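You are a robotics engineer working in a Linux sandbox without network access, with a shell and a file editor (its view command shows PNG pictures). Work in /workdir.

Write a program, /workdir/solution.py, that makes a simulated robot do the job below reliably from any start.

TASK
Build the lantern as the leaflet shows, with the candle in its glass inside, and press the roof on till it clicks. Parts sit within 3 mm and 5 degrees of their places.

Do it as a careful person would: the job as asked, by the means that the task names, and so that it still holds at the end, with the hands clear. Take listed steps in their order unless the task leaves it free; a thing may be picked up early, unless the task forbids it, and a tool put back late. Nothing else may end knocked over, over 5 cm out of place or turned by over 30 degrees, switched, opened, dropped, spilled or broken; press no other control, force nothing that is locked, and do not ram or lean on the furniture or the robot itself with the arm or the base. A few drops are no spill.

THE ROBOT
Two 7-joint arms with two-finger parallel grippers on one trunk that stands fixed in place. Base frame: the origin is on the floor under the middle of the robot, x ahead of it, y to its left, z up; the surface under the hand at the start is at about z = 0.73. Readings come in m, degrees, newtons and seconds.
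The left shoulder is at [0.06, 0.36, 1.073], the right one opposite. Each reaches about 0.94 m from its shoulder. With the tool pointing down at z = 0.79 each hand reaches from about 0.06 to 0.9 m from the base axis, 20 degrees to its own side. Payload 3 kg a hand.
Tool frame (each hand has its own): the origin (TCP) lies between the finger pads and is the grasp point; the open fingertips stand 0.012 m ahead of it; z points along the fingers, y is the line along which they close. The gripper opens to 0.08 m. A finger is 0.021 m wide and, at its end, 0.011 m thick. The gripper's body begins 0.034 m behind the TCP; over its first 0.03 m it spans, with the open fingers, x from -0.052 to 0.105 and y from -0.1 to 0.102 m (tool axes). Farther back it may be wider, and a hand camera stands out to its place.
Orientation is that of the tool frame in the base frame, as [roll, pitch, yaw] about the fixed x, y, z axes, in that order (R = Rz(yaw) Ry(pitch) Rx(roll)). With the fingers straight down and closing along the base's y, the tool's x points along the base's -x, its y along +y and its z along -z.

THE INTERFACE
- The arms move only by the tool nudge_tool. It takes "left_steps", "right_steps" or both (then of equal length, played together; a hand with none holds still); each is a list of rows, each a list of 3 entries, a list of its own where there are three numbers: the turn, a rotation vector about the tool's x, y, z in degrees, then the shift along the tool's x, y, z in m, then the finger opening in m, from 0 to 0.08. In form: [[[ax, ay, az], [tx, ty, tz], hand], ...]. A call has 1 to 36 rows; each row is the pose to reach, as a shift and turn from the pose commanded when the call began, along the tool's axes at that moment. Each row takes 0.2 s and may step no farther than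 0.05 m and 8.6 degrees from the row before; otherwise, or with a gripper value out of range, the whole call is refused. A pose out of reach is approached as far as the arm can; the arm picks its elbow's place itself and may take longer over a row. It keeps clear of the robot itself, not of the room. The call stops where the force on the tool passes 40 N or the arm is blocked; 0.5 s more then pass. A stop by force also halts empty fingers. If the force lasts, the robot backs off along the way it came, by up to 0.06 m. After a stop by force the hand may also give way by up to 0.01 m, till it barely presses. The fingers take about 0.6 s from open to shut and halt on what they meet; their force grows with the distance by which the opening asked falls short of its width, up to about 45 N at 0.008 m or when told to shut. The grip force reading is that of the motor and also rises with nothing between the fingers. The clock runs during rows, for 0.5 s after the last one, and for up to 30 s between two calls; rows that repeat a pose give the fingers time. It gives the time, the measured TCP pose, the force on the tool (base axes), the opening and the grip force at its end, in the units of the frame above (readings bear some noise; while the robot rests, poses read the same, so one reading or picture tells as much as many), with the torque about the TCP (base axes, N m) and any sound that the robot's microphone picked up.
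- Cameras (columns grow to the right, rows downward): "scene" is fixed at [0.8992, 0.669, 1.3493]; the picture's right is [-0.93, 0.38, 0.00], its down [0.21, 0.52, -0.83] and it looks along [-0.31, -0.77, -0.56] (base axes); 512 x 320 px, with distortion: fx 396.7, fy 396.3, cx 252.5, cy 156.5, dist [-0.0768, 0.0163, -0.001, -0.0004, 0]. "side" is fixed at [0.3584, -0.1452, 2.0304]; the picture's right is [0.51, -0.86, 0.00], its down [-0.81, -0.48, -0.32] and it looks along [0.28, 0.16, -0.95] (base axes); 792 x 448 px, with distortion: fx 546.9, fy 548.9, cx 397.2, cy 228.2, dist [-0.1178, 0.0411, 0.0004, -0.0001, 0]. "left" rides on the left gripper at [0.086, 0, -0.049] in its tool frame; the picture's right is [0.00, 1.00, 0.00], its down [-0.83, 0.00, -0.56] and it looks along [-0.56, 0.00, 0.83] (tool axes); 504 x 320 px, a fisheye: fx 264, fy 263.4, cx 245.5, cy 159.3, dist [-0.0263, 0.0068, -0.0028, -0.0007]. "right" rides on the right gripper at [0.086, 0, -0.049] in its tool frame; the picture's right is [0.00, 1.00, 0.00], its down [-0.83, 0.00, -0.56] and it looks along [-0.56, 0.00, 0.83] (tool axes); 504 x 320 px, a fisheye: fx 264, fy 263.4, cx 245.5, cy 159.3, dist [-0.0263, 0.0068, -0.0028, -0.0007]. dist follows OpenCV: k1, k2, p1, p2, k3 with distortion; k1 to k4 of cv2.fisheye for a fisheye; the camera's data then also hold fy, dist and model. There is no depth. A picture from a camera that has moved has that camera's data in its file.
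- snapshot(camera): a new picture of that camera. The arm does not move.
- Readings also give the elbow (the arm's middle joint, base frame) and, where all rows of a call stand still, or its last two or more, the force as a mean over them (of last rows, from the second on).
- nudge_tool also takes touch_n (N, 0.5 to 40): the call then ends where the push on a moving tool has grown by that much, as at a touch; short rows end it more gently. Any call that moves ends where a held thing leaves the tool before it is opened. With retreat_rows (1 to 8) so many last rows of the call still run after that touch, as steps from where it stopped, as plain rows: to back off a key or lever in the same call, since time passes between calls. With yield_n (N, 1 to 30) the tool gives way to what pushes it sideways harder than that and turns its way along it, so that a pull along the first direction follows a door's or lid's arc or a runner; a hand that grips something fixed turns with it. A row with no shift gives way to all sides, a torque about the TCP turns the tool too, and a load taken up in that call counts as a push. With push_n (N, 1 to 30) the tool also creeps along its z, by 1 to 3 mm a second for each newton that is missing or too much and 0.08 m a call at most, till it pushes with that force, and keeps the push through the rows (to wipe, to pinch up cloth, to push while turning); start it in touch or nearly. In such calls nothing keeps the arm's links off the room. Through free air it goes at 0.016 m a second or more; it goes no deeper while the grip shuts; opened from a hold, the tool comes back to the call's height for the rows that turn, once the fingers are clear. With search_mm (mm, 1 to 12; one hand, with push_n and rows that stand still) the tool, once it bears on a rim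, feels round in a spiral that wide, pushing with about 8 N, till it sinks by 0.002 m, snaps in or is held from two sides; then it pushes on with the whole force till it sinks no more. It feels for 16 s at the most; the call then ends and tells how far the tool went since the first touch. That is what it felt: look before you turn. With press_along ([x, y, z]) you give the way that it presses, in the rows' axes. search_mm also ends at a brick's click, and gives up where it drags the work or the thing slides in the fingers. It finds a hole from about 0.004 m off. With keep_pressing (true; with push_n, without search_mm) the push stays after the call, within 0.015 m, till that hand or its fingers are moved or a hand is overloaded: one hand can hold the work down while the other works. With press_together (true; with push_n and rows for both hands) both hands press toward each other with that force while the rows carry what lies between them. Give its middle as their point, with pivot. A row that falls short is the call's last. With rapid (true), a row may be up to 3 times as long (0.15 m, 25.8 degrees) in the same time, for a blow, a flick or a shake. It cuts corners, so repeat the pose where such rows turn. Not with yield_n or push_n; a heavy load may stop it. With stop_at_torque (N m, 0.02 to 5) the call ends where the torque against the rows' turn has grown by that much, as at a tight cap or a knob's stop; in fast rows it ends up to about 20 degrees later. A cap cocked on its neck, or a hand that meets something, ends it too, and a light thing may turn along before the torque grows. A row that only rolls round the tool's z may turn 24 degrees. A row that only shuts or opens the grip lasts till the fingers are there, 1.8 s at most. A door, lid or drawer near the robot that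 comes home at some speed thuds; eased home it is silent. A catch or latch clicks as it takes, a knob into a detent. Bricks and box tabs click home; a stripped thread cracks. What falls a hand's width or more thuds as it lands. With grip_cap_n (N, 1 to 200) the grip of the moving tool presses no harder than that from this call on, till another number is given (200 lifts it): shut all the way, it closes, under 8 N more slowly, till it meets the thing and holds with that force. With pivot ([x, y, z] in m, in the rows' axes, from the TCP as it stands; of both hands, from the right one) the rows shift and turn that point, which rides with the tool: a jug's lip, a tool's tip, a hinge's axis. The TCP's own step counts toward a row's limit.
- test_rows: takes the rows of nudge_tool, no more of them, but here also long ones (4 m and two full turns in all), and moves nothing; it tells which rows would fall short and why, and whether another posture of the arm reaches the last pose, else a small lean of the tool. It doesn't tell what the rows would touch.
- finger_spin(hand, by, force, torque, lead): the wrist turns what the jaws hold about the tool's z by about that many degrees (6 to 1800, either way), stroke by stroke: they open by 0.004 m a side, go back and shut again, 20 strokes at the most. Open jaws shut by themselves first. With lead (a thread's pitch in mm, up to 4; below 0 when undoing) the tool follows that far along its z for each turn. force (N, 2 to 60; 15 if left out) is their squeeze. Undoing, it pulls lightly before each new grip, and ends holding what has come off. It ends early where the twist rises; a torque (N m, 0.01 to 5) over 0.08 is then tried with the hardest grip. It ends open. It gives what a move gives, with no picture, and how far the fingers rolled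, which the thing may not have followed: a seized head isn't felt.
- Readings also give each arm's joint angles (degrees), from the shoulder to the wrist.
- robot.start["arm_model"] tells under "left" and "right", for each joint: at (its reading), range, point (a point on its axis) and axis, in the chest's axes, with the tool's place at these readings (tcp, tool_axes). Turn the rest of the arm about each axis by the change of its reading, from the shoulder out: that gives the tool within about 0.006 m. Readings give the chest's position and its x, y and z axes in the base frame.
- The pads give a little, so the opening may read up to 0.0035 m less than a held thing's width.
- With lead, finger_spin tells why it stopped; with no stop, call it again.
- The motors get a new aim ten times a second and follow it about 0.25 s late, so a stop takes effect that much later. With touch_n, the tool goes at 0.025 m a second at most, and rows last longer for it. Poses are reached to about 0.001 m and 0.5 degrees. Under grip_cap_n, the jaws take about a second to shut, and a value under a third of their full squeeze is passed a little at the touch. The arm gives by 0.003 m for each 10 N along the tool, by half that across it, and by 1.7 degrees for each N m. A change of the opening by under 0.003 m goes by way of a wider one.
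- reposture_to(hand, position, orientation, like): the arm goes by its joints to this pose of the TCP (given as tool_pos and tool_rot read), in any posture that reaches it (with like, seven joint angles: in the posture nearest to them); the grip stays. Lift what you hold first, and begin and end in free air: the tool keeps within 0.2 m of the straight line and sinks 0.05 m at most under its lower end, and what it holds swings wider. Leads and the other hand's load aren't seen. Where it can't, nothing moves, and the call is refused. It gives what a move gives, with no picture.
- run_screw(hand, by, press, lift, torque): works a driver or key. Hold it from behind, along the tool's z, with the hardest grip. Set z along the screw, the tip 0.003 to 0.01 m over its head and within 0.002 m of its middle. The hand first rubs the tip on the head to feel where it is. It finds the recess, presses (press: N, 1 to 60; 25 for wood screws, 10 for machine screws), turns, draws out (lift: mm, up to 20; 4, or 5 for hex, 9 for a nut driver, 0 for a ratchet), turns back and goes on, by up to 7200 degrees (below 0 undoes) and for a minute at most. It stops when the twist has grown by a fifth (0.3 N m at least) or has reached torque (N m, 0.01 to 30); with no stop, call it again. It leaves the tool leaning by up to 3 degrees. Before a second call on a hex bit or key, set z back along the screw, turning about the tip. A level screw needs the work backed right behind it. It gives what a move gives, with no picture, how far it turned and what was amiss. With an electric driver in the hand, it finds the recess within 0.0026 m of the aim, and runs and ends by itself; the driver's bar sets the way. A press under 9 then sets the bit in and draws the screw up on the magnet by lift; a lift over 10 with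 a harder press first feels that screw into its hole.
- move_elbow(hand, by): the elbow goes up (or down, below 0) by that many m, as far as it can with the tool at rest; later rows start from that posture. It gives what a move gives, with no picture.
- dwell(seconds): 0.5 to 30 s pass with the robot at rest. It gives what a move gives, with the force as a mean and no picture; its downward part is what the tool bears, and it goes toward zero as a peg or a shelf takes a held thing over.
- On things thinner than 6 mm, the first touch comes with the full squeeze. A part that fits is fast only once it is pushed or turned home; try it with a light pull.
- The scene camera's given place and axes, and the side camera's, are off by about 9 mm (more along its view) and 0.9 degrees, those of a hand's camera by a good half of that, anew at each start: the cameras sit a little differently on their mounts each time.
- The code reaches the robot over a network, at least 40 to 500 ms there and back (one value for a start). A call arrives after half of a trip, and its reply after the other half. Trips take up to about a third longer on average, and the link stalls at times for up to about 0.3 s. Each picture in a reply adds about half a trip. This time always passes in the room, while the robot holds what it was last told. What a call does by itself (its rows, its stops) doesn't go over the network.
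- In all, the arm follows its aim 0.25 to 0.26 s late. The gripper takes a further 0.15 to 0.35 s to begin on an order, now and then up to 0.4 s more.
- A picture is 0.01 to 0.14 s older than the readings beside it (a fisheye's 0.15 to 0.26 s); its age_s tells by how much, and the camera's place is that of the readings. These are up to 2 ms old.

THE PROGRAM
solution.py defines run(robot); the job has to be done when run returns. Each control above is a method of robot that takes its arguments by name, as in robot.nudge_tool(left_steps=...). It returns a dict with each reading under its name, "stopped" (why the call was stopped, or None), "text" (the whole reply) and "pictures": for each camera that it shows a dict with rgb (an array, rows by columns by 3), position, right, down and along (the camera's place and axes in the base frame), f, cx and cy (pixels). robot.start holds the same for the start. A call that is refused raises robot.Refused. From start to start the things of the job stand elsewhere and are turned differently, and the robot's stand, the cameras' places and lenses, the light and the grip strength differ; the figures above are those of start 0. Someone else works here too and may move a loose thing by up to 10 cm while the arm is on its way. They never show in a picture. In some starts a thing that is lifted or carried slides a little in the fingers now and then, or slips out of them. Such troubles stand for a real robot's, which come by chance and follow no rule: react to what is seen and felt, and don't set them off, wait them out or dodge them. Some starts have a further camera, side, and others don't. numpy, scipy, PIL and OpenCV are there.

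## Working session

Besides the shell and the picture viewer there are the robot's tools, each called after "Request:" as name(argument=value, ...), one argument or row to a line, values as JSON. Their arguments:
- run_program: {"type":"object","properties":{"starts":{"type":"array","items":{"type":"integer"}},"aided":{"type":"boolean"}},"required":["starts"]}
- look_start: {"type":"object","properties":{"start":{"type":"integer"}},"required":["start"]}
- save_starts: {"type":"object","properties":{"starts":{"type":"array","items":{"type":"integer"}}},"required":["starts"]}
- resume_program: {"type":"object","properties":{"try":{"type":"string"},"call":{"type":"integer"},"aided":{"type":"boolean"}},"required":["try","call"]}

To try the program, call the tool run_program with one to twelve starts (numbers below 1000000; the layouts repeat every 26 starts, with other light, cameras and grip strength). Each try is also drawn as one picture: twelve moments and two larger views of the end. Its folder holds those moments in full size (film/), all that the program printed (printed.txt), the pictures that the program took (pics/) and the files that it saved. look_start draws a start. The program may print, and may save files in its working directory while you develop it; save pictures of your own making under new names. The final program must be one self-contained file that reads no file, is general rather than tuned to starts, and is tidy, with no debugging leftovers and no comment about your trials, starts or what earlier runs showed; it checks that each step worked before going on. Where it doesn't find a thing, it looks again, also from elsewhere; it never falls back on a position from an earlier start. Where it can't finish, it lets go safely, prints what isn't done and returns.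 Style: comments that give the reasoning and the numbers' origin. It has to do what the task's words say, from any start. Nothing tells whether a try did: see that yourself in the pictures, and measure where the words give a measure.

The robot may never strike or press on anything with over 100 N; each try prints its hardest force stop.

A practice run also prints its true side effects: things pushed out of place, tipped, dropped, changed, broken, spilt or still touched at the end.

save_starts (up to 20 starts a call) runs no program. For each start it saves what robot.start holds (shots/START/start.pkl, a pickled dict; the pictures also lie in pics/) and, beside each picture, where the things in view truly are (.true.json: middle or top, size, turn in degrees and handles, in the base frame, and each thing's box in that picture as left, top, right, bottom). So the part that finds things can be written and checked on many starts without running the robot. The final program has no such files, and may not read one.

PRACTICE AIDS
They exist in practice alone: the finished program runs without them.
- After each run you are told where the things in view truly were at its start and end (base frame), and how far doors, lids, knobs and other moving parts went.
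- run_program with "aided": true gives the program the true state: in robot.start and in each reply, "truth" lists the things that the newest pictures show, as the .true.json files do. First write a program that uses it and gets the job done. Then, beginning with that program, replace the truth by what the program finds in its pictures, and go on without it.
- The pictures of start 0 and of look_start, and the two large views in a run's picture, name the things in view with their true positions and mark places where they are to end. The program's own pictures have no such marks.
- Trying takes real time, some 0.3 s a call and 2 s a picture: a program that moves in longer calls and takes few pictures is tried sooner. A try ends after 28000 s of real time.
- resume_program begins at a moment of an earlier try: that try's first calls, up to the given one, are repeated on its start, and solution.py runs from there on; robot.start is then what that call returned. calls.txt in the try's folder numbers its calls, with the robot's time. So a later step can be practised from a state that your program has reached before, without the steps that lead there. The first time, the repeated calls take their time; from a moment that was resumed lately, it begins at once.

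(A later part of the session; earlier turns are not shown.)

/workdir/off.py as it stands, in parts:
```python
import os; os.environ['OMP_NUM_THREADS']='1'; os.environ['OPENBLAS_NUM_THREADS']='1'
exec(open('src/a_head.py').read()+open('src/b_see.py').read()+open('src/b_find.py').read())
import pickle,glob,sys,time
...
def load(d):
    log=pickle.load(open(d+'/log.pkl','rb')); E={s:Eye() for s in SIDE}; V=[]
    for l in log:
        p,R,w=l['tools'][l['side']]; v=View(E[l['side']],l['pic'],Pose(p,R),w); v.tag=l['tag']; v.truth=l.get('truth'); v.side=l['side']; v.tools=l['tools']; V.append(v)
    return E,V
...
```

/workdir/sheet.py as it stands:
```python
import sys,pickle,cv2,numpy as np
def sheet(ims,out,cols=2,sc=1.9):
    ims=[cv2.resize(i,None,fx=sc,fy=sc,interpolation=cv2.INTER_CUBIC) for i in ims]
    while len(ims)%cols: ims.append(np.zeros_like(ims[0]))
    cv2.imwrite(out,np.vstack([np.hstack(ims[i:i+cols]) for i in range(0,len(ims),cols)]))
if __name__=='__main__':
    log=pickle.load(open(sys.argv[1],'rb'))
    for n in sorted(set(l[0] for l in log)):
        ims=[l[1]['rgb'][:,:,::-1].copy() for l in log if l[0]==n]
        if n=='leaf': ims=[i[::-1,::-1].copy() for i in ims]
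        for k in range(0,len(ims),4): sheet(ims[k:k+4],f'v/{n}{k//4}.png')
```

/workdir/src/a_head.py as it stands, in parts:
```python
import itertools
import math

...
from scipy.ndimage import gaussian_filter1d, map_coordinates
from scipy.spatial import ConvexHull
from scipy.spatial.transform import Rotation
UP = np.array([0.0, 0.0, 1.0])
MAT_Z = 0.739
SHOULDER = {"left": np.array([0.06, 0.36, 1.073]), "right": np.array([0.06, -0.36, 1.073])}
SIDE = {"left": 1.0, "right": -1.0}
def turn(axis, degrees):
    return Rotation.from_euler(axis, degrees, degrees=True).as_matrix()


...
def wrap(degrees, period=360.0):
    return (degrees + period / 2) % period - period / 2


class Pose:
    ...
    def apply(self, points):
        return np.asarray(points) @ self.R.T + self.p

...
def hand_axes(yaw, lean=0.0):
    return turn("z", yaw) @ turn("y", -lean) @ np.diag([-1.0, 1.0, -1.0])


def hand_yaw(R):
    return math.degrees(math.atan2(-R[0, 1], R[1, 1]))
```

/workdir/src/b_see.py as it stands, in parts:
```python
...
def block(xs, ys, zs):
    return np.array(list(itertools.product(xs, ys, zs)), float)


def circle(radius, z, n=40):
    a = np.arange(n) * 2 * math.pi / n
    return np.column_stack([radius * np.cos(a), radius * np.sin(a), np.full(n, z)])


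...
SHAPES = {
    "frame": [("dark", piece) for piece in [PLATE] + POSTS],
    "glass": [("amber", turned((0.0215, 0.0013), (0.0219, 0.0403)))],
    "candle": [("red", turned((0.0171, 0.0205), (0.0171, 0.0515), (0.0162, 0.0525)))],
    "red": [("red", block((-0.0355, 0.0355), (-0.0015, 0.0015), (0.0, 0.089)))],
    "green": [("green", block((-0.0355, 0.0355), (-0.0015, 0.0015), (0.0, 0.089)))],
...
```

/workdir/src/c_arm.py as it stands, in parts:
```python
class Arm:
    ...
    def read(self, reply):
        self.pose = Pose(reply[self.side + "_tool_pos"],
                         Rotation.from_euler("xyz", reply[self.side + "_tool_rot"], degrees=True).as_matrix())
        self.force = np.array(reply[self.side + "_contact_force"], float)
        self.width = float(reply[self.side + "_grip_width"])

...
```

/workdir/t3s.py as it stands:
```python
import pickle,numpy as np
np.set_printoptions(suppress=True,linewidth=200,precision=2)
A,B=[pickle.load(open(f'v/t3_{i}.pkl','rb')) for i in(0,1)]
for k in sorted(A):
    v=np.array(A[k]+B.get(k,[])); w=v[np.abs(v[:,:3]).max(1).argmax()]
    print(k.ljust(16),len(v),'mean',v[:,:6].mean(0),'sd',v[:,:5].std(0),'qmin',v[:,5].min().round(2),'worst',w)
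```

```bash
cd /workdir && cat runs/009_start*/printed.txt | grep -o "\['.*'\]" | sed 's/[-0-9.]\+/N/g' | sort | uniq -c | sort -rn | cut -c1-330 | head -20; grep -h -B3 -A3 "snap" runs/009_start0/printed.txt | cut -c1-250; ls runs/009_start0; head -c 600 runs/009_start0/calls.txt; python t3.py 0 & python t3.py 1; wait; python t3s.py | cut -c1-200
```

```text
     31 ['left hand out of reach, approached as far as the arm can: row N (row N: the arm would meet the other arm; short by N m and N degrees)']
     27 ['right hand out of reach, approached as far as the arm can: row N (row N: the arm would meet the other arm; short by N m and N degrees)']
      1 ['stopped in row N (right hand): the held thing left the tool; the commanded pose is now the measured one']
      1 ['heard: thud']
  shot 71 roof above right 
    l 385.8 [ 537.2  176.  1007.2] F [0.7 0.3 1.4] w 0.0 34.6 ['left hand out of reach, approached as far as the arm can: row 7 (row 7: the arm would meet the other arm; short by 0.019 m and 3.0 degrees)'] roof[680,-21,886]y-180t0
  shot 72 roof observed left roof[680,-20,885]y-180t0
    r 388.3 [680.1 -20.1 889.9] F [-2.5 -0.6 -2.3] w 0.02 45.5 ['heard: snap', "stopped in row 7 (right hand): the force on the tool changed by as much as was asked; the commanded pose now lies on the row's line, as far along as the tool got"] pane[6
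    r 389.8 [680.1 -20.  890. ] F [-1.5 -1.8 -1.1] w 0.02 44.8  
  shot 73 roof down right 
  shot 74 roof down left 
cal.pkl
calls.txt
film
film.png
log.pkl
pics
printed.txt
solution.py
1 2.7 s nudge_tool
2 5.0 s nudge_tool
3 5.2 s snapshot
4 8.0 s nudge_tool
5 8.2 s snapshot
6 12.1 s nudge_tool
7 15.2 s nudge_tool
8 15.4 s snapshot
9 18.2 s nudge_tool
10 18.4 s snapshot
11 22.8 s nudge_tool
12 22.9 s snapshot
13 26.1 s nudge_tool
14 26.3 s snapshot
15 29.5 s nudge_tool
16 29.7 s snapshot
17 32.7 s nudge_tool
18 32.9 s snapshot
19 37.1 s nudge_tool
20 41.4 s nudge_tool
21 41.6 s snapshot
22 44.8 s nudge_tool
23 45.0 s snapshot
24 48.2 s nudge_tool
25 48.4 s snapshot
26 51.4 s nudge_tool
27 51.6 s snapshot
28 55.6 s nudge_tool
29 57.6 s nudge_tool
30 62.4 s nudge_tool
31 62.6 F candle above   12 mean [ 0.06  0.01 -0.01 -0.06  0.    0.94] sd [0.15 0.13 0.01 0.05 0.  ] qmin 0.9 worst [ 0.35  0.09 -0.   -0.01  0.    0.95 17.   25.  ]
F candle after   12 mean [ 0.07  0.06  0.   -0.06  0.    0.95] sd [0.13 0.11 0.01 0.05 0.  ] qmin 0.92 worst [ 0.29  0.07  0.01 -0.12  0.    0.96  4.   30.  ]
F glass above    12 mean [ 0.03  0.09  0.   -0.05  0.    0.94] sd [0.14 0.2  0.01 0.06 0.  ] qmin 0.91 worst [-0.   -0.48  0.02 -0.02  0.    0.95 14.   15.  ]
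F glass after    12 mean [ 0.05  0.04  0.   -0.04  0.    0.95] sd [0.18 0.2  0.01 0.05 0.  ] qmin 0.93 worst [-0.15 -0.43 -0.    0.03  0.    0.96 14.   20.  ]
F pane above     48 mean [ 0.04 -0.   -0.   -0.04  0.    0.96] sd [0.18 0.24 0.01 0.14 0.  ] qmin 0.88 worst [ 0.21 -0.61 -0.    0.01  0.    0.96  7.   62.  ]
F pane after     48 mean [ 0.07  0.03  0.   -0.02  0.    0.96] sd [0.22 0.26 0.01 0.17 0.  ] qmin 0.9 worst [ 0.7  -0.21  0.02  0.51  0.    0.93  3.   57.  ]
F roof above     12 mean [ 0.06 -0.03 -0.    0.11  0.    0.93] sd [0.25 0.27 0.   0.18 0.  ] qmin 0.88 worst [ 0.41  0.56  0.   -0.17  0.    0.94 13.   71.  ]
F roof after     12 mean [-0.    0.19 -0.    0.09  0.    0.82] sd [0.38 0.6  0.   0.36 0.  ] qmin 0.0 worst [-1.05  1.96  0.   -0.79  0.    0.    7.   75.  ]
candle above     12 mean [ 0.02 -0.03  0.16  0.    0.54  0.77] sd [0.27 0.21 0.35 0.   0.3 ] qmin 0.62 worst [-0.23 -0.09  0.74  0.    0.77  0.62  7.   25.  ]
candle after     12 mean [-0.21  0.    0.05  0.36  1.02  0.58] sd [0.78 0.37 0.81 1.19 0.7 ] qmin 0.49 worst [ 1.11 -0.15 -1.57 -0.49  2.2   0.49  7.   30.  ]
candle hover     13 mean [-0.04 -0.02 -0.   -0.23  0.    0.89] sd [0.24 0.17 0.   0.75 0.  ] qmin 0.86 worst [-0.77 -0.06 -0.01  1.17  0.    0.86 10.   26.  ]
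candle lifted    13 mean [-0.13 -0.    0.03 -0.    0.37  0.84] sd [0.31 0.23 0.7  0.   0.3 ] qmin 0.78 worst [-0.81  0.2   2.3  -0.    0.42  0.89 10.   24.  ]
glass above      12 mean [ 0.03 -0.03 -0.33 -0.    1.09  0.51] sd [0.54 0.22 0.54 0.   0.65] qmin 0.43 worst [-0.03  0.18 -1.03  0.    1.65  0.53  3.   15.  ]
glass after      12 mean [-0.74 -0.38 -0.13 -0.14  0.75  0.49] sd [1.15 0.58 1.34 0.93 0.54] qmin 0.39 worst [ 1.39 -1.14 -3.11 -0.6   2.24  0.5  17.   20.  ]
glass hover      12 mean [-0.14  0.04 -0.01 -0.06  0.    0.67] sd [0.16 0.14 0.01 1.04 0.  ] qmin 0.55 worst [-0.39  0.18 -0.01  1.16  0.    0.71  3.   12.  ]
glass lifted     12 mean [-0.39 -0.1   0.   -0.    0.8   0.51] sd [0.64 0.22 0.73 0.   0.55] qmin 0.39 worst [-1.46 -0.47  0.84 -0.    0.97  0.39 21.   14.  ]
pane above       48 mean [ 0.08  0.1   0.6  -0.05  0.41  0.81] sd [0.34 0.29 0.6  0.11 0.27] qmin 0.6 worst [-0.18  0.25  2.57 -0.06  0.24  0.92  7.   53.  ]
pane after       48 mean [0.09 0.01 0.55 0.03 0.71 0.69] sd [2.02 0.62 0.66 0.21 0.43] qmin 0.36 worst [-5.7  -0.39  0.13 -0.17  1.02  0.36 12.   48.  ]
pane foot both   48 mean [ 0.05  0.07  0.31 -0.07  0.47  0.82] sd [0.87 0.4  0.53 0.18 0.42] qmin 0.62 worst [-2.69 -0.38  1.88  0.22  1.43  0.76 14.   54.  ]
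pane foot obs    48 mean [-0.2   0.02  0.45 -0.01  0.5   0.81] sd [0.96 0.04 0.51 0.04 0.45] qmin 0.5 worst [-1.55 -0.04  1.94  0.03  0.66  0.62 14.   54.  ]
pane hover       48 mean [-0.31 -0.   -0.02  0.04  1.64  0.77] sd [1.69 0.43 0.01 0.39 0.42] qmin 0.48 worst [-6.63 -0.1  -0.02 -0.66  1.68  0.78 13.   50.  ]
pane lifted      48 mean [ 0.21  0.11  0.65 -0.04  0.41  0.86] sd [0.4  0.29 0.73 0.1  0.35] qmin 0.61 worst [ 0.02  0.33  2.61  0.01  0.37  0.86  7.   52.  ]
rack 0           12 mean [ 0.2  -0.24 -0.04  0.29  1.93  0.87] sd [0.08 0.05 0.   0.05 0.08] qmin 0.78 worst [ 0.35 -0.24 -0.04  0.23  1.78  0.95  4.   32.  ]
rack 1           12 mean [ 0.34  0.02 -0.01  0.34  1.81  0.82] sd [0.2  0.16 0.01 0.07 0.1 ] qmin 0.74 worst [ 0.86  0.12 -0.01  0.36  1.87  0.74 10.   36.  ]
rack 2           12 mean [-0.07 -0.12 -0.02  0.07  1.36  0.82] sd [0.17 0.27 0.01 0.07 0.36] qmin 0.73 worst [-0.42 -0.9  -0.    0.26  0.48  0.81 13.   32.  ]
rack 3           12 mean [ 0.27  0.06 -0.01  0.09  1.33  0.85] sd [0.12 0.16 0.01 0.05 0.14] qmin 0.79 worst [ 0.56 -0.18 -0.   -0.    1.5   0.84 10.   36.  ]
roof above       12 mean [0.06 0.07 0.09 0.02 0.21 0.81] sd [0.18 0.16 0.26 0.29 0.16] qmin 0.65 worst [ 0.39 -0.14  0.5   0.06  0.03  0.86 13.   71.  ]
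roof after       12 mean [ 0.29 -0.06  0.09  0.04  0.2   0.92] sd [0.18 0.28 0.17 0.29 0.06] qmin 0.89 worst [ 0.53 -0.27  0.07  0.39  0.19  0.94  3.   79.  ]
roof hover       13 mean [-0.06  0.11 -0.01 -0.13  0.    0.87] sd [0.28 0.17 0.02 0.27 0.  ] qmin 0.69 worst [-0.78  0.48 -0.02  0.01  0.    0.93  4.   69.  ]
roof lifted      13 mean [ 0.19  0.02 -0.   -0.2   0.2   0.84] sd [0.29 0.2  0.29 0.22 0.13] qmin 0.72 worst [ 0.67 -0.06 -0.35 -0.42  0.31  0.9   3.   74.  ]
```

```bash
cd /workdir && cat > src/d_plan.py <<'E'
YAWS = np.arange(-180, 180, 5)
Kind = collections.namedtuple("Kind", "height width opening squeeze period leans")
PANE = Kind(0.079, 0.003, 0.03, 200, 180, range(-30, 31, 5))
KINDS = {"glass": Kind(0.044, 0.043, 0.058, 25, 5, [0]), "candle": Kind(0.052, 0.034, 0.048, 200, 5, [0]),
         "red": PANE, "green": PANE, "roof": Kind(0.056, 0.02, 0.04, 200, 90, range(-35, 36, 5))}
Plan = collections.namedtuple("Plan", "score side pick grip target")


def skin(name):
    points = []
    for _, vertices in SHAPES[name]:
        for a, b in {(a, b) for face in ConvexHull(vertices).simplices for a in face for b in face if a < b}:
            points.append(np.linspace(vertices[a], vertices[b], 2 + int(np.linalg.norm(vertices[a] - vertices[b]) / 0.006)))
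    return np.unique(np.round(np.vstack(points), 3), axis=0)


SKINS = {name: skin(name) for name in SHAPES}
SKINS["candle"] = np.vstack([SKINS["candle"], circle(0.017, 0.0, 12), [[0.0, 0.0, 0.061]]])


def hand_spheres(opening):
    spheres = [(0.0, y, -0.0745, 0.05) for y in np.linspace(-0.06, 0.06, 13)]
    spheres += [(0.086, 0.0, -0.049, 0.021), (0.058, 0.0, -0.065, 0.021)]
    spheres += [(0.0, 0.0, z, 0.07) for z in (-0.13, -0.18, -0.23, -0.28)]
    for i, j in itertools.product((-1, 1), repeat=2):
        spheres += [(x * i, (opening / 2 + y) * j, z, r)
                    for x, y, z, r in ((0.005, 0.0055, 0.0055, 0.0065), (0.004, 0.007, -0.005, 0.008), (0.0, 0.014, -0.02, 0.011))]
    return np.array(spheres)


def reach_margin(side, p, R):
    d = p - 0.207 * R[..., :, 2] - SHOULDER[side]
    along = np.sum(d * R[..., :, 2], -1)
    across = np.sqrt(np.maximum(np.sum(d * d, -1) - along ** 2, 0))
    wrist = wrap(hand_yaw(R) - np.degrees(np.arctan2(d[..., 1], d[..., 0])) + 45 * SIDE[side])
    return np.where(abs(wrist) < 150, 0.7194 - np.hypot(across - 0.088, along), -1.0)


def grasp(grip, yaw):
    height, lean, roll = grip
    return Pose([0.0, 0.0, height], hand_axes(yaw, lean) @ turn("x", roll))


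def rate(part, grips, opening, obstacles, floor, room=0.0):
    tilts = np.array([grasp(grip, 0).R for grip in grips])
    R = part.R @ turn("z", YAWS[:, None]) @ tilts[:, None]
    p = np.broadcast_to(part.apply(np.array(grips)[:, :1] * UP)[:, None], R.shape[:3])
    reach = np.array([np.minimum(reach_margin(side, p, R), reach_margin(side, p + 0.11 * UP, R)) for side in SIDE])
    near = (reach.max(0) > 0.004) & (R[..., 2, 2] < -0.4)
    spheres = hand_spheres(opening)
    centres = p[near][:, None] + spheres[:, :3] @ R[near].transpose(0, 2, 1)
    gaps = np.minimum(obstacles.query(centres, distance_upper_bound=0.09)[0], centres[..., 2] - floor + 0.002) - spheres[:, 3]
    clear = np.full(near.shape, -1.0)
    clear[near] = gaps.min(1) + room
    score = (1000 * np.minimum(clear, 0.012) + 100 * np.minimum(reach, 0.03)
             - 0.01 * abs(hand_yaw(R)) - 0.1 * np.degrees(np.arccos(np.clip(-R[..., 2, 2], -1, 1)))
             - 0.3 * abs(np.array(grips)[:, 2:]))
    return np.where((reach > 0.004) & (clear > 0), score, -np.inf)


def pair(name, part, target, grips, picks, puts):
    kind = KINDS[name]
    shape = (2, len(grips), -1, kind.period // 5)
    picks, puts = picks.reshape(shape), puts.reshape(shape)
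    total = picks.max(2) + 0.5 * puts.max(2)
    if kind is PANE:
        total = total[..., :1]
    s, g, k = np.unravel_index(total.argmax(), total.shape)
    first, second = (YAWS.reshape(shape[2:])[scores[s, g, :, k].argmax(), k] for scores in (picks, puts))
    height, lean, _ = grips[g]
    return Plan(total[s, g, k], list(SIDE)[s], part @ grasp(grips[g], first), grasp((height, lean, 0), second), target)


def plan_direct(name, part, seat, obstacles):
    kind = KINDS[name]
    grips = [(kind.height, lean, 0) for lean in kind.leans]
    return pair(name, part, seat, grips, rate(part, grips, kind.opening, obstacles, SKINS_FLOOR(name, part)),
                rate(seat, grips, kind.width + 0.008, obstacles, MAT_Z))


def SKINS_FLOOR(name, part):
    return min(part.apply(SKINS[name])[:, 2].min(), MAT_Z)


def plan_detour(name, part, seat, obstacles, spots):
    kind = KINDS[name]
    grips = [(kind.height, lean, 0) for lean in kind.leans]
    if name in ("glass", "candle"):
        grips = list(itertools.product((kind.height - 0.012, kind.height, kind.height + 0.003), range(-60, 61, 5), range(-20, 21, 5)))
    picks = rate(part, grips, kind.opening, obstacles, SKINS_FLOOR(name, part))
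    best = np.argsort(-picks.max((0, 2)))[:60]
    grips, picks = [grips[i] for i in best], picks[:, best]
    plans = []
    for spot in sorted(spots, key=lambda spot: np.linalg.norm(spot - part.p)):
        target = Pose(spot)
        if plan_direct(name, target, seat, obstacles).score > 14:
            plans.append(pair(name, part, target, grips, picks,
                              rate(target, [(h, lean, 0) for h, lean, _ in grips], kind.opening, obstacles, MAT_Z)))
        if len(plans) > 12:
            break
    return max(plans, key=lambda plan: plan.score, default=None)
E
python - <<'E'
s=open('/workdir/src/a_head.py').read()
s=s.replace('import itertools\n','import collections\nimport itertools\n').replace('import ConvexHull','import ConvexHull, cKDTree')
s=s.replace('return math.degrees(math.atan2(-R[0, 1], R[1, 1]))','return np.degrees(np.arctan2(-R[..., 0, 1], R[..., 1, 1]))')
open('/workdir/src/a_head.py','w').write(s)
E
sed -i "s#open('src/b_find.py').read())#open('src/b_find.py').read()+open('src/d_plan.py').read())#" off.py
cat > t5.py <<'E'
exec(open('off.py').read())
import json
print({k:len(v) for k,v in SKINS.items()})
STEPS=[("glass",Pose([0,0,.025])),("candle",Pose([0,0,.0175])),("red",Pose([.039,0,.0115],turn('z',90))),("red",Pose([-.039,0,.0115],turn('z',90))),("green",Pose([0,-.039,.0115])),("green",Pose([0,.039,.0115])),("roof",Pose([0,0,.095]))]
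def desc(P,tree,name):
    sp=hand_spheres(KINDS[name].opening); c=(tree.query(P.pick.apply(sp[:,:3]))[0]-sp[:,3]).min()
    return f"{P.side[0]}{P.score:.0f}/y{hand_yaw(P.pick.R):.0f}l{180-P.pick.tilt:.0f}r{np.degrees(P.pick.R[2,1]):.0f}c{min(c*1e3,99):.0f}"
for s in range(int(sys.argv[1]),26,2):
    T={}
    for f in glob.glob(f'shots/{s}/pics/*.true.json'):
        j=json.load(open(f)); j=j if isinstance(j,list) else j.get('things',j)
        for t in j: T[t['name'].split()[-1]]=t
    F=Pose([*T['frame']['centre'][:2],MAT_Z]); loose=[(n,Pose([*T[n]['centre'][:2],MAT_Z],turn('z',T[n]['yaw']*(n=='roof')))) for n in('glass','candle')]
    loose+=[('red' if k>1 else 'green',Pose(F.p+[.035,.137+.05*k,0])) for k in (3,2,1,0)]+[('roof',Pose([*T['roof']['centre'][:2],MAT_Z],turn('z',T['roof']['yaw'])))]
    wall=np.array([[F.p[0]+.245+k*.12,F.p[1]+y,.73+k*.265] for k in np.linspace(0,1,14) for y in np.arange(-.4,.4,.02)])
    done=[('frame',F)]; out=[]; t0=time.time()
    for name,seat in STEPS:
        n,P=loose.pop(0); tree=cKDTree(np.vstack([p.apply(SKINS[k]) for k,p in done+loose]+[wall]))
        pl=plan_direct(name,P,F@seat,tree); o=name[0]+':'+desc(pl,tree,name)
        if pl.score<4 and name in('glass','candle','roof'):
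            sp=block(F.p[0]+np.arange(-.06,.17,.02),F.p[1]+np.arange(-.3,.08,.02),(MAT_Z,)); sp=sp[tree.query(sp)[0]>.04]
            p2=plan_detour(name,P,F@seat,tree,sp); o+='>>'+(desc(p2,tree,name)+str((p2.target.p[:2]-F.p[:2]).round(2)) if p2 else 'None')
        out.append(o); done.append((name,F@(seat if name!='glass' else Pose([0,0,.012]))))
    print(s,' '.join(out),round(time.time()-t0,1))
E
python t5.py 0 > v/o0.txt & python t5.py 1 > v/o1.txt; wait; cat v/o0.txt v/o1.txt | sed 's/r-\?0c/c/g; s/l0c/c/g'
```

```text
{'frame': 1094, 'glass': 826, 'candle': 689, 'red': 194, 'green': 194, 'roof': 883}
0 g:l12/y-10c8 c:r18/y-0c66 r:l21/y-0c10 r:l21/y-0c10 g:l21/y-0c10 g:l21/y-0c11 r:r21/y2l10c40 1.4
2 g:l-inf/y-180c35>>r18/y-175l15c13[ 0.   -0.22] c:r17/y50c16 r:l21/y-0c10 r:l21/y-0c10 g:l21/y-0c10 g:l21/y-0c11 r:r22/y1c70 14.5
4 g:r18/y-0c26 c:r18/y-0c92 r:l14/y-0l20c10 r:l21/y-0c10 g:l19/y-0l10c10 g:l21/y-0c11 r:r21/y-1l5c92 1.1
6 g:l-inf/y-180c26>>r18/y30l25c12[ 0.16 -0.24] c:r18/y-0c85 r:l20/y-0c10 r:l21/y-0c10 g:l21/y-0c10 g:l21/y-0c11 r:r22/y-1c13 9.1
8 g:r18/y-0c99 c:l-inf/y-180c2>>r17/y15l30c23[ 0.06 -0.16] r:l21/y-0c10 r:l21/y-0c10 g:l21/y-0c10 g:l21/y-0c11 r:r21/y1l5c85 10.5
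10 g:r12/y140c7 c:r18/y-0c75 r:l21/y-0c10 r:l21/y-0c10 g:l21/y-0c10 g:l21/y-0c11 r:r22/y0c98 1.5
12 g:r17/y85c13 c:r16/y10c17 r:l21/y-0c10 r:l21/y-0c10 g:l21/y-0c10 g:l21/y-0c11 r:r22/y0c99 1.9
14 g:r18/y-0c99 c:r16/y-0c38 r:l20/y-0c10 r:l21/y-0c10 g:l21/y-0c10 g:l21/y-0c11 r:r22/y3c99 1.7
16 g:l5/y-10c1 c:r18/y-35c15 r:l21/y-0c10 r:l21/y-0c10 g:l21/y-0c10 g:l21/y-0c11 r:r22/y-1c99 1.8
18 g:l7/y-30c2 c:l-inf/y-180c-7>>r22/y50c13[-0.06 -0.16] r:l18/y-0l10c10 r:l21/y-0c10 g:l20/y-0c10 g:l21/y-0c11 r:r17/y34l30c13 7.0
20 g:l18/y10c14 c:r18/y-0c64 r:l21/y-0c10 r:l21/y-0c10 g:l21/y-0c10 g:l21/y-0c11 r:r22/y2c85 1.0
22 g:l18/y15c13 c:l15/y175c12 r:l21/y-0c10 r:l21/y-0c10 g:l21/y-0c10 g:l21/y-0c11 r:r22/y-0c99 1.1
24 g:l-inf/y-180c15>>r16/y40l30c13[ 0.04 -0.16] c:r18/y-0c25 r:l20/y-0c10 r:l21/y-0c10 g:l21/y-0c10 g:l21/y-0c11 r:r22/y-1c90 6.7
{'frame': 1094, 'glass': 826, 'candle': 689, 'red': 194, 'green': 194, 'roof': 883}
1 g:r18/y-0c48 c:l-inf/y-180c12>>l-inf/y163l62r10c-47[ 0.06 -0.1 ] r:l20/y-0c10 r:l21/y-0c10 g:l21/y-0c10 g:l21/y-0c11 r:r22/y1c94 7.7
3 g:l18/y10c15 c:r17/y5c14 r:l21/y-0c10 r:l21/y-0c10 g:l21/y-0c10 g:l21/y-0c11 r:r22/y-2c86 2.0
5 g:r18/y-0c99 c:r16/y-0c79 r:l21/y-0c10 r:l21/y-0c10 g:l21/y-0c10 g:l21/y-0c11 r:l17/y166l20c14 1.7
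7 g:r18/y-0c79 c:r18/y-0c84 r:l21/y-0c10 r:l21/y-0c10 g:l21/y-0c10 g:l21/y-0c11 r:r17/y26l25c13 0.9
9 g:l-inf/y-180c13>>r18/y15l30c16[ 0.16 -0.12] c:r18/y-0c41 r:l20/y-0c10 r:l21/y-0c10 g:l21/y-0c10 g:l21/y-0c11 r:r22/y-2c84 4.6
11 g:r18/y-0c57 c:l-inf/y-180c45>>r21/y15l10c13[ 0.12 -0.08] r:l21/y-0c10 r:l21/y-0c10 g:l21/y-0c10 g:l21/y-0c11 r:r22/y-2c84 6.6
13 g:r18/y-0c85 c:l7/y15c1 r:l21/y-0c10 r:l21/y-0c10 g:l21/y-0c10 g:l21/y-0c11 r:r22/y-1c99 1.7
15 g:r18/y-0c29 c:r18/y-0c99 r:l20/y-0c10 r:l21/y-0c10 g:l21/y-0c10 g:l21/y-0c11 r:r22/y-2c84 1.3
17 g:r18/y-0c56 c:r18/y-0c99 r:l21/y-0c10 r:l21/y-0c10 g:l21/y-0c10 g:l21/y-0c11 r:r21/y9l10c15 1.4
19 g:r18/y-0c20 c:r12/y20c7 r:l14/y-0l20c10 r:l21/y-0c10 g:l19/y-0l10c10 g:l21/y-0c11 r:r14/y-167l25c14 1.5
21 g:r9/y90c5 c:r18/y-0c43 r:l20/y-0c10 r:l21/y-0c10 g:l21/y-0c10 g:l21/y-0c11 r:r22/y1l5c99 1.4
23 g:l-inf/y-180c15>>r18/y25l25c19[ 0.16 -0.24] c:r18/y-0c99 r:l21/y-0c10 r:l21/y-0c10 g:l21/y-0c10 g:l21/y-0c11 r:r22/y2c20 11.9
25 g:r18/y-0c99 c:r18/y-0c86 r:l21/y-0c10 r:l21/y-0c10 g:l21/y-0c10 g:l21/y-0c11 r:r20/y-0l15c33 1.5
```

```bash
cd /workdir && cat > t6.py <<'E'
exec(open('off.py').read())
F=Pose([.73,.03,MAT_Z]); P=Pose([.832,.007,MAT_Z])
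L=[('frame',F),('roof',Pose([.819,-.21,MAT_Z],turn('z',136)))]+[('red',Pose(F.p+[.035,.137+.05*k,0])) for k in range(4)]
tree=cKDTree(np.vstack([p.apply(SKINS[k]) for k,p in L])); sp=hand_spheres(.042)
for h in(.045,.055):
  for roll in (0,10,20,30,40,50):
    best=[]
    G=np.array(list(itertools.product(range(-180,180,3),range(-75,76,3),{roll,-roll})))
    R=turn('z',G[:,:1])@turn('y',-G[:,1:2])@np.diag([-1.,1,-1])@turn('x',G[:,2:]); p=np.broadcast_to(P.p+[0,0,h],(len(G),3))
    for side in SIDE:
        m=reach_margin(side,p,R); k=m>.002
        C=p[k][:,None]+sp[:,:3]@R[k].transpose(0,2,1); g=(np.minimum(tree.query(C,distance_upper_bound=.1)[0],C[...,2]-MAT_Z)-sp[:,3]); c=g.min(1); i=c.argmax()
        best.append(f"{side} {G[k][i]} c{c[i]*1e3:.1f} m{m[k][i]*1e3:.0f} sphere{g[i].argmin()}")
    print(h,roll,best)
E
python t6.py
```

```text
0.045 0 ['left [ 0 18  0] c-13.3 m3 sphere5', 'right [-180  -21    0] c-17.2 m4 sphere0']
0.045 10 ['left [-3 15 10] c-9.4 m7 sphere3', 'right [174 -15  10] c-11.9 m2 sphere8']
0.045 20 ['left [-3 12 20] c-3.9 m6 sphere3', 'right [-180  -12   20] c-5.9 m3 sphere6']
0.045 30 ['left [177  -9 -30] c-0.9 m3 sphere15', 'right [174  -6  30] c-1.4 m2 sphere6']
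0.045 40 ['left [-180   -6  -40] c-5.3 m2 sphere15', 'right [156  12  40] c3.7 m4 sphere7']
0.045 50 ['left [-180   -6  -50] c-6.7 m2 sphere15', 'right [162   0  50] c-3.1 m20 sphere12']
0.055 0 ['left [-180  -18    0] c-8.5 m5 sphere0', 'right [-180  -21    0] c-12.2 m5 sphere0']
0.055 10 ['left [-3 15 10] c-4.1 m8 sphere4', 'right [-174  -15   10] c-4.1 m2 sphere5']
0.055 20 ['left [-6 12 20] c1.5 m5 sphere9', 'right [-177  -12   20] c-1.0 m2 sphere6']
0.055 30 ['left [171 -12 -30] c3.7 m4 sphere5', 'right [174  -6  30] c1.5 m4 sphere6']
0.055 40 ['left [165 -18 -40] c1.4 m2 sphere15', 'right [171   0  40] c6.0 m3 sphere6']
0.055 50 ['left [174 -12 -50] c-0.7 m2 sphere15', 'right [174   0  50] c6.9 m2 sphere12']
```

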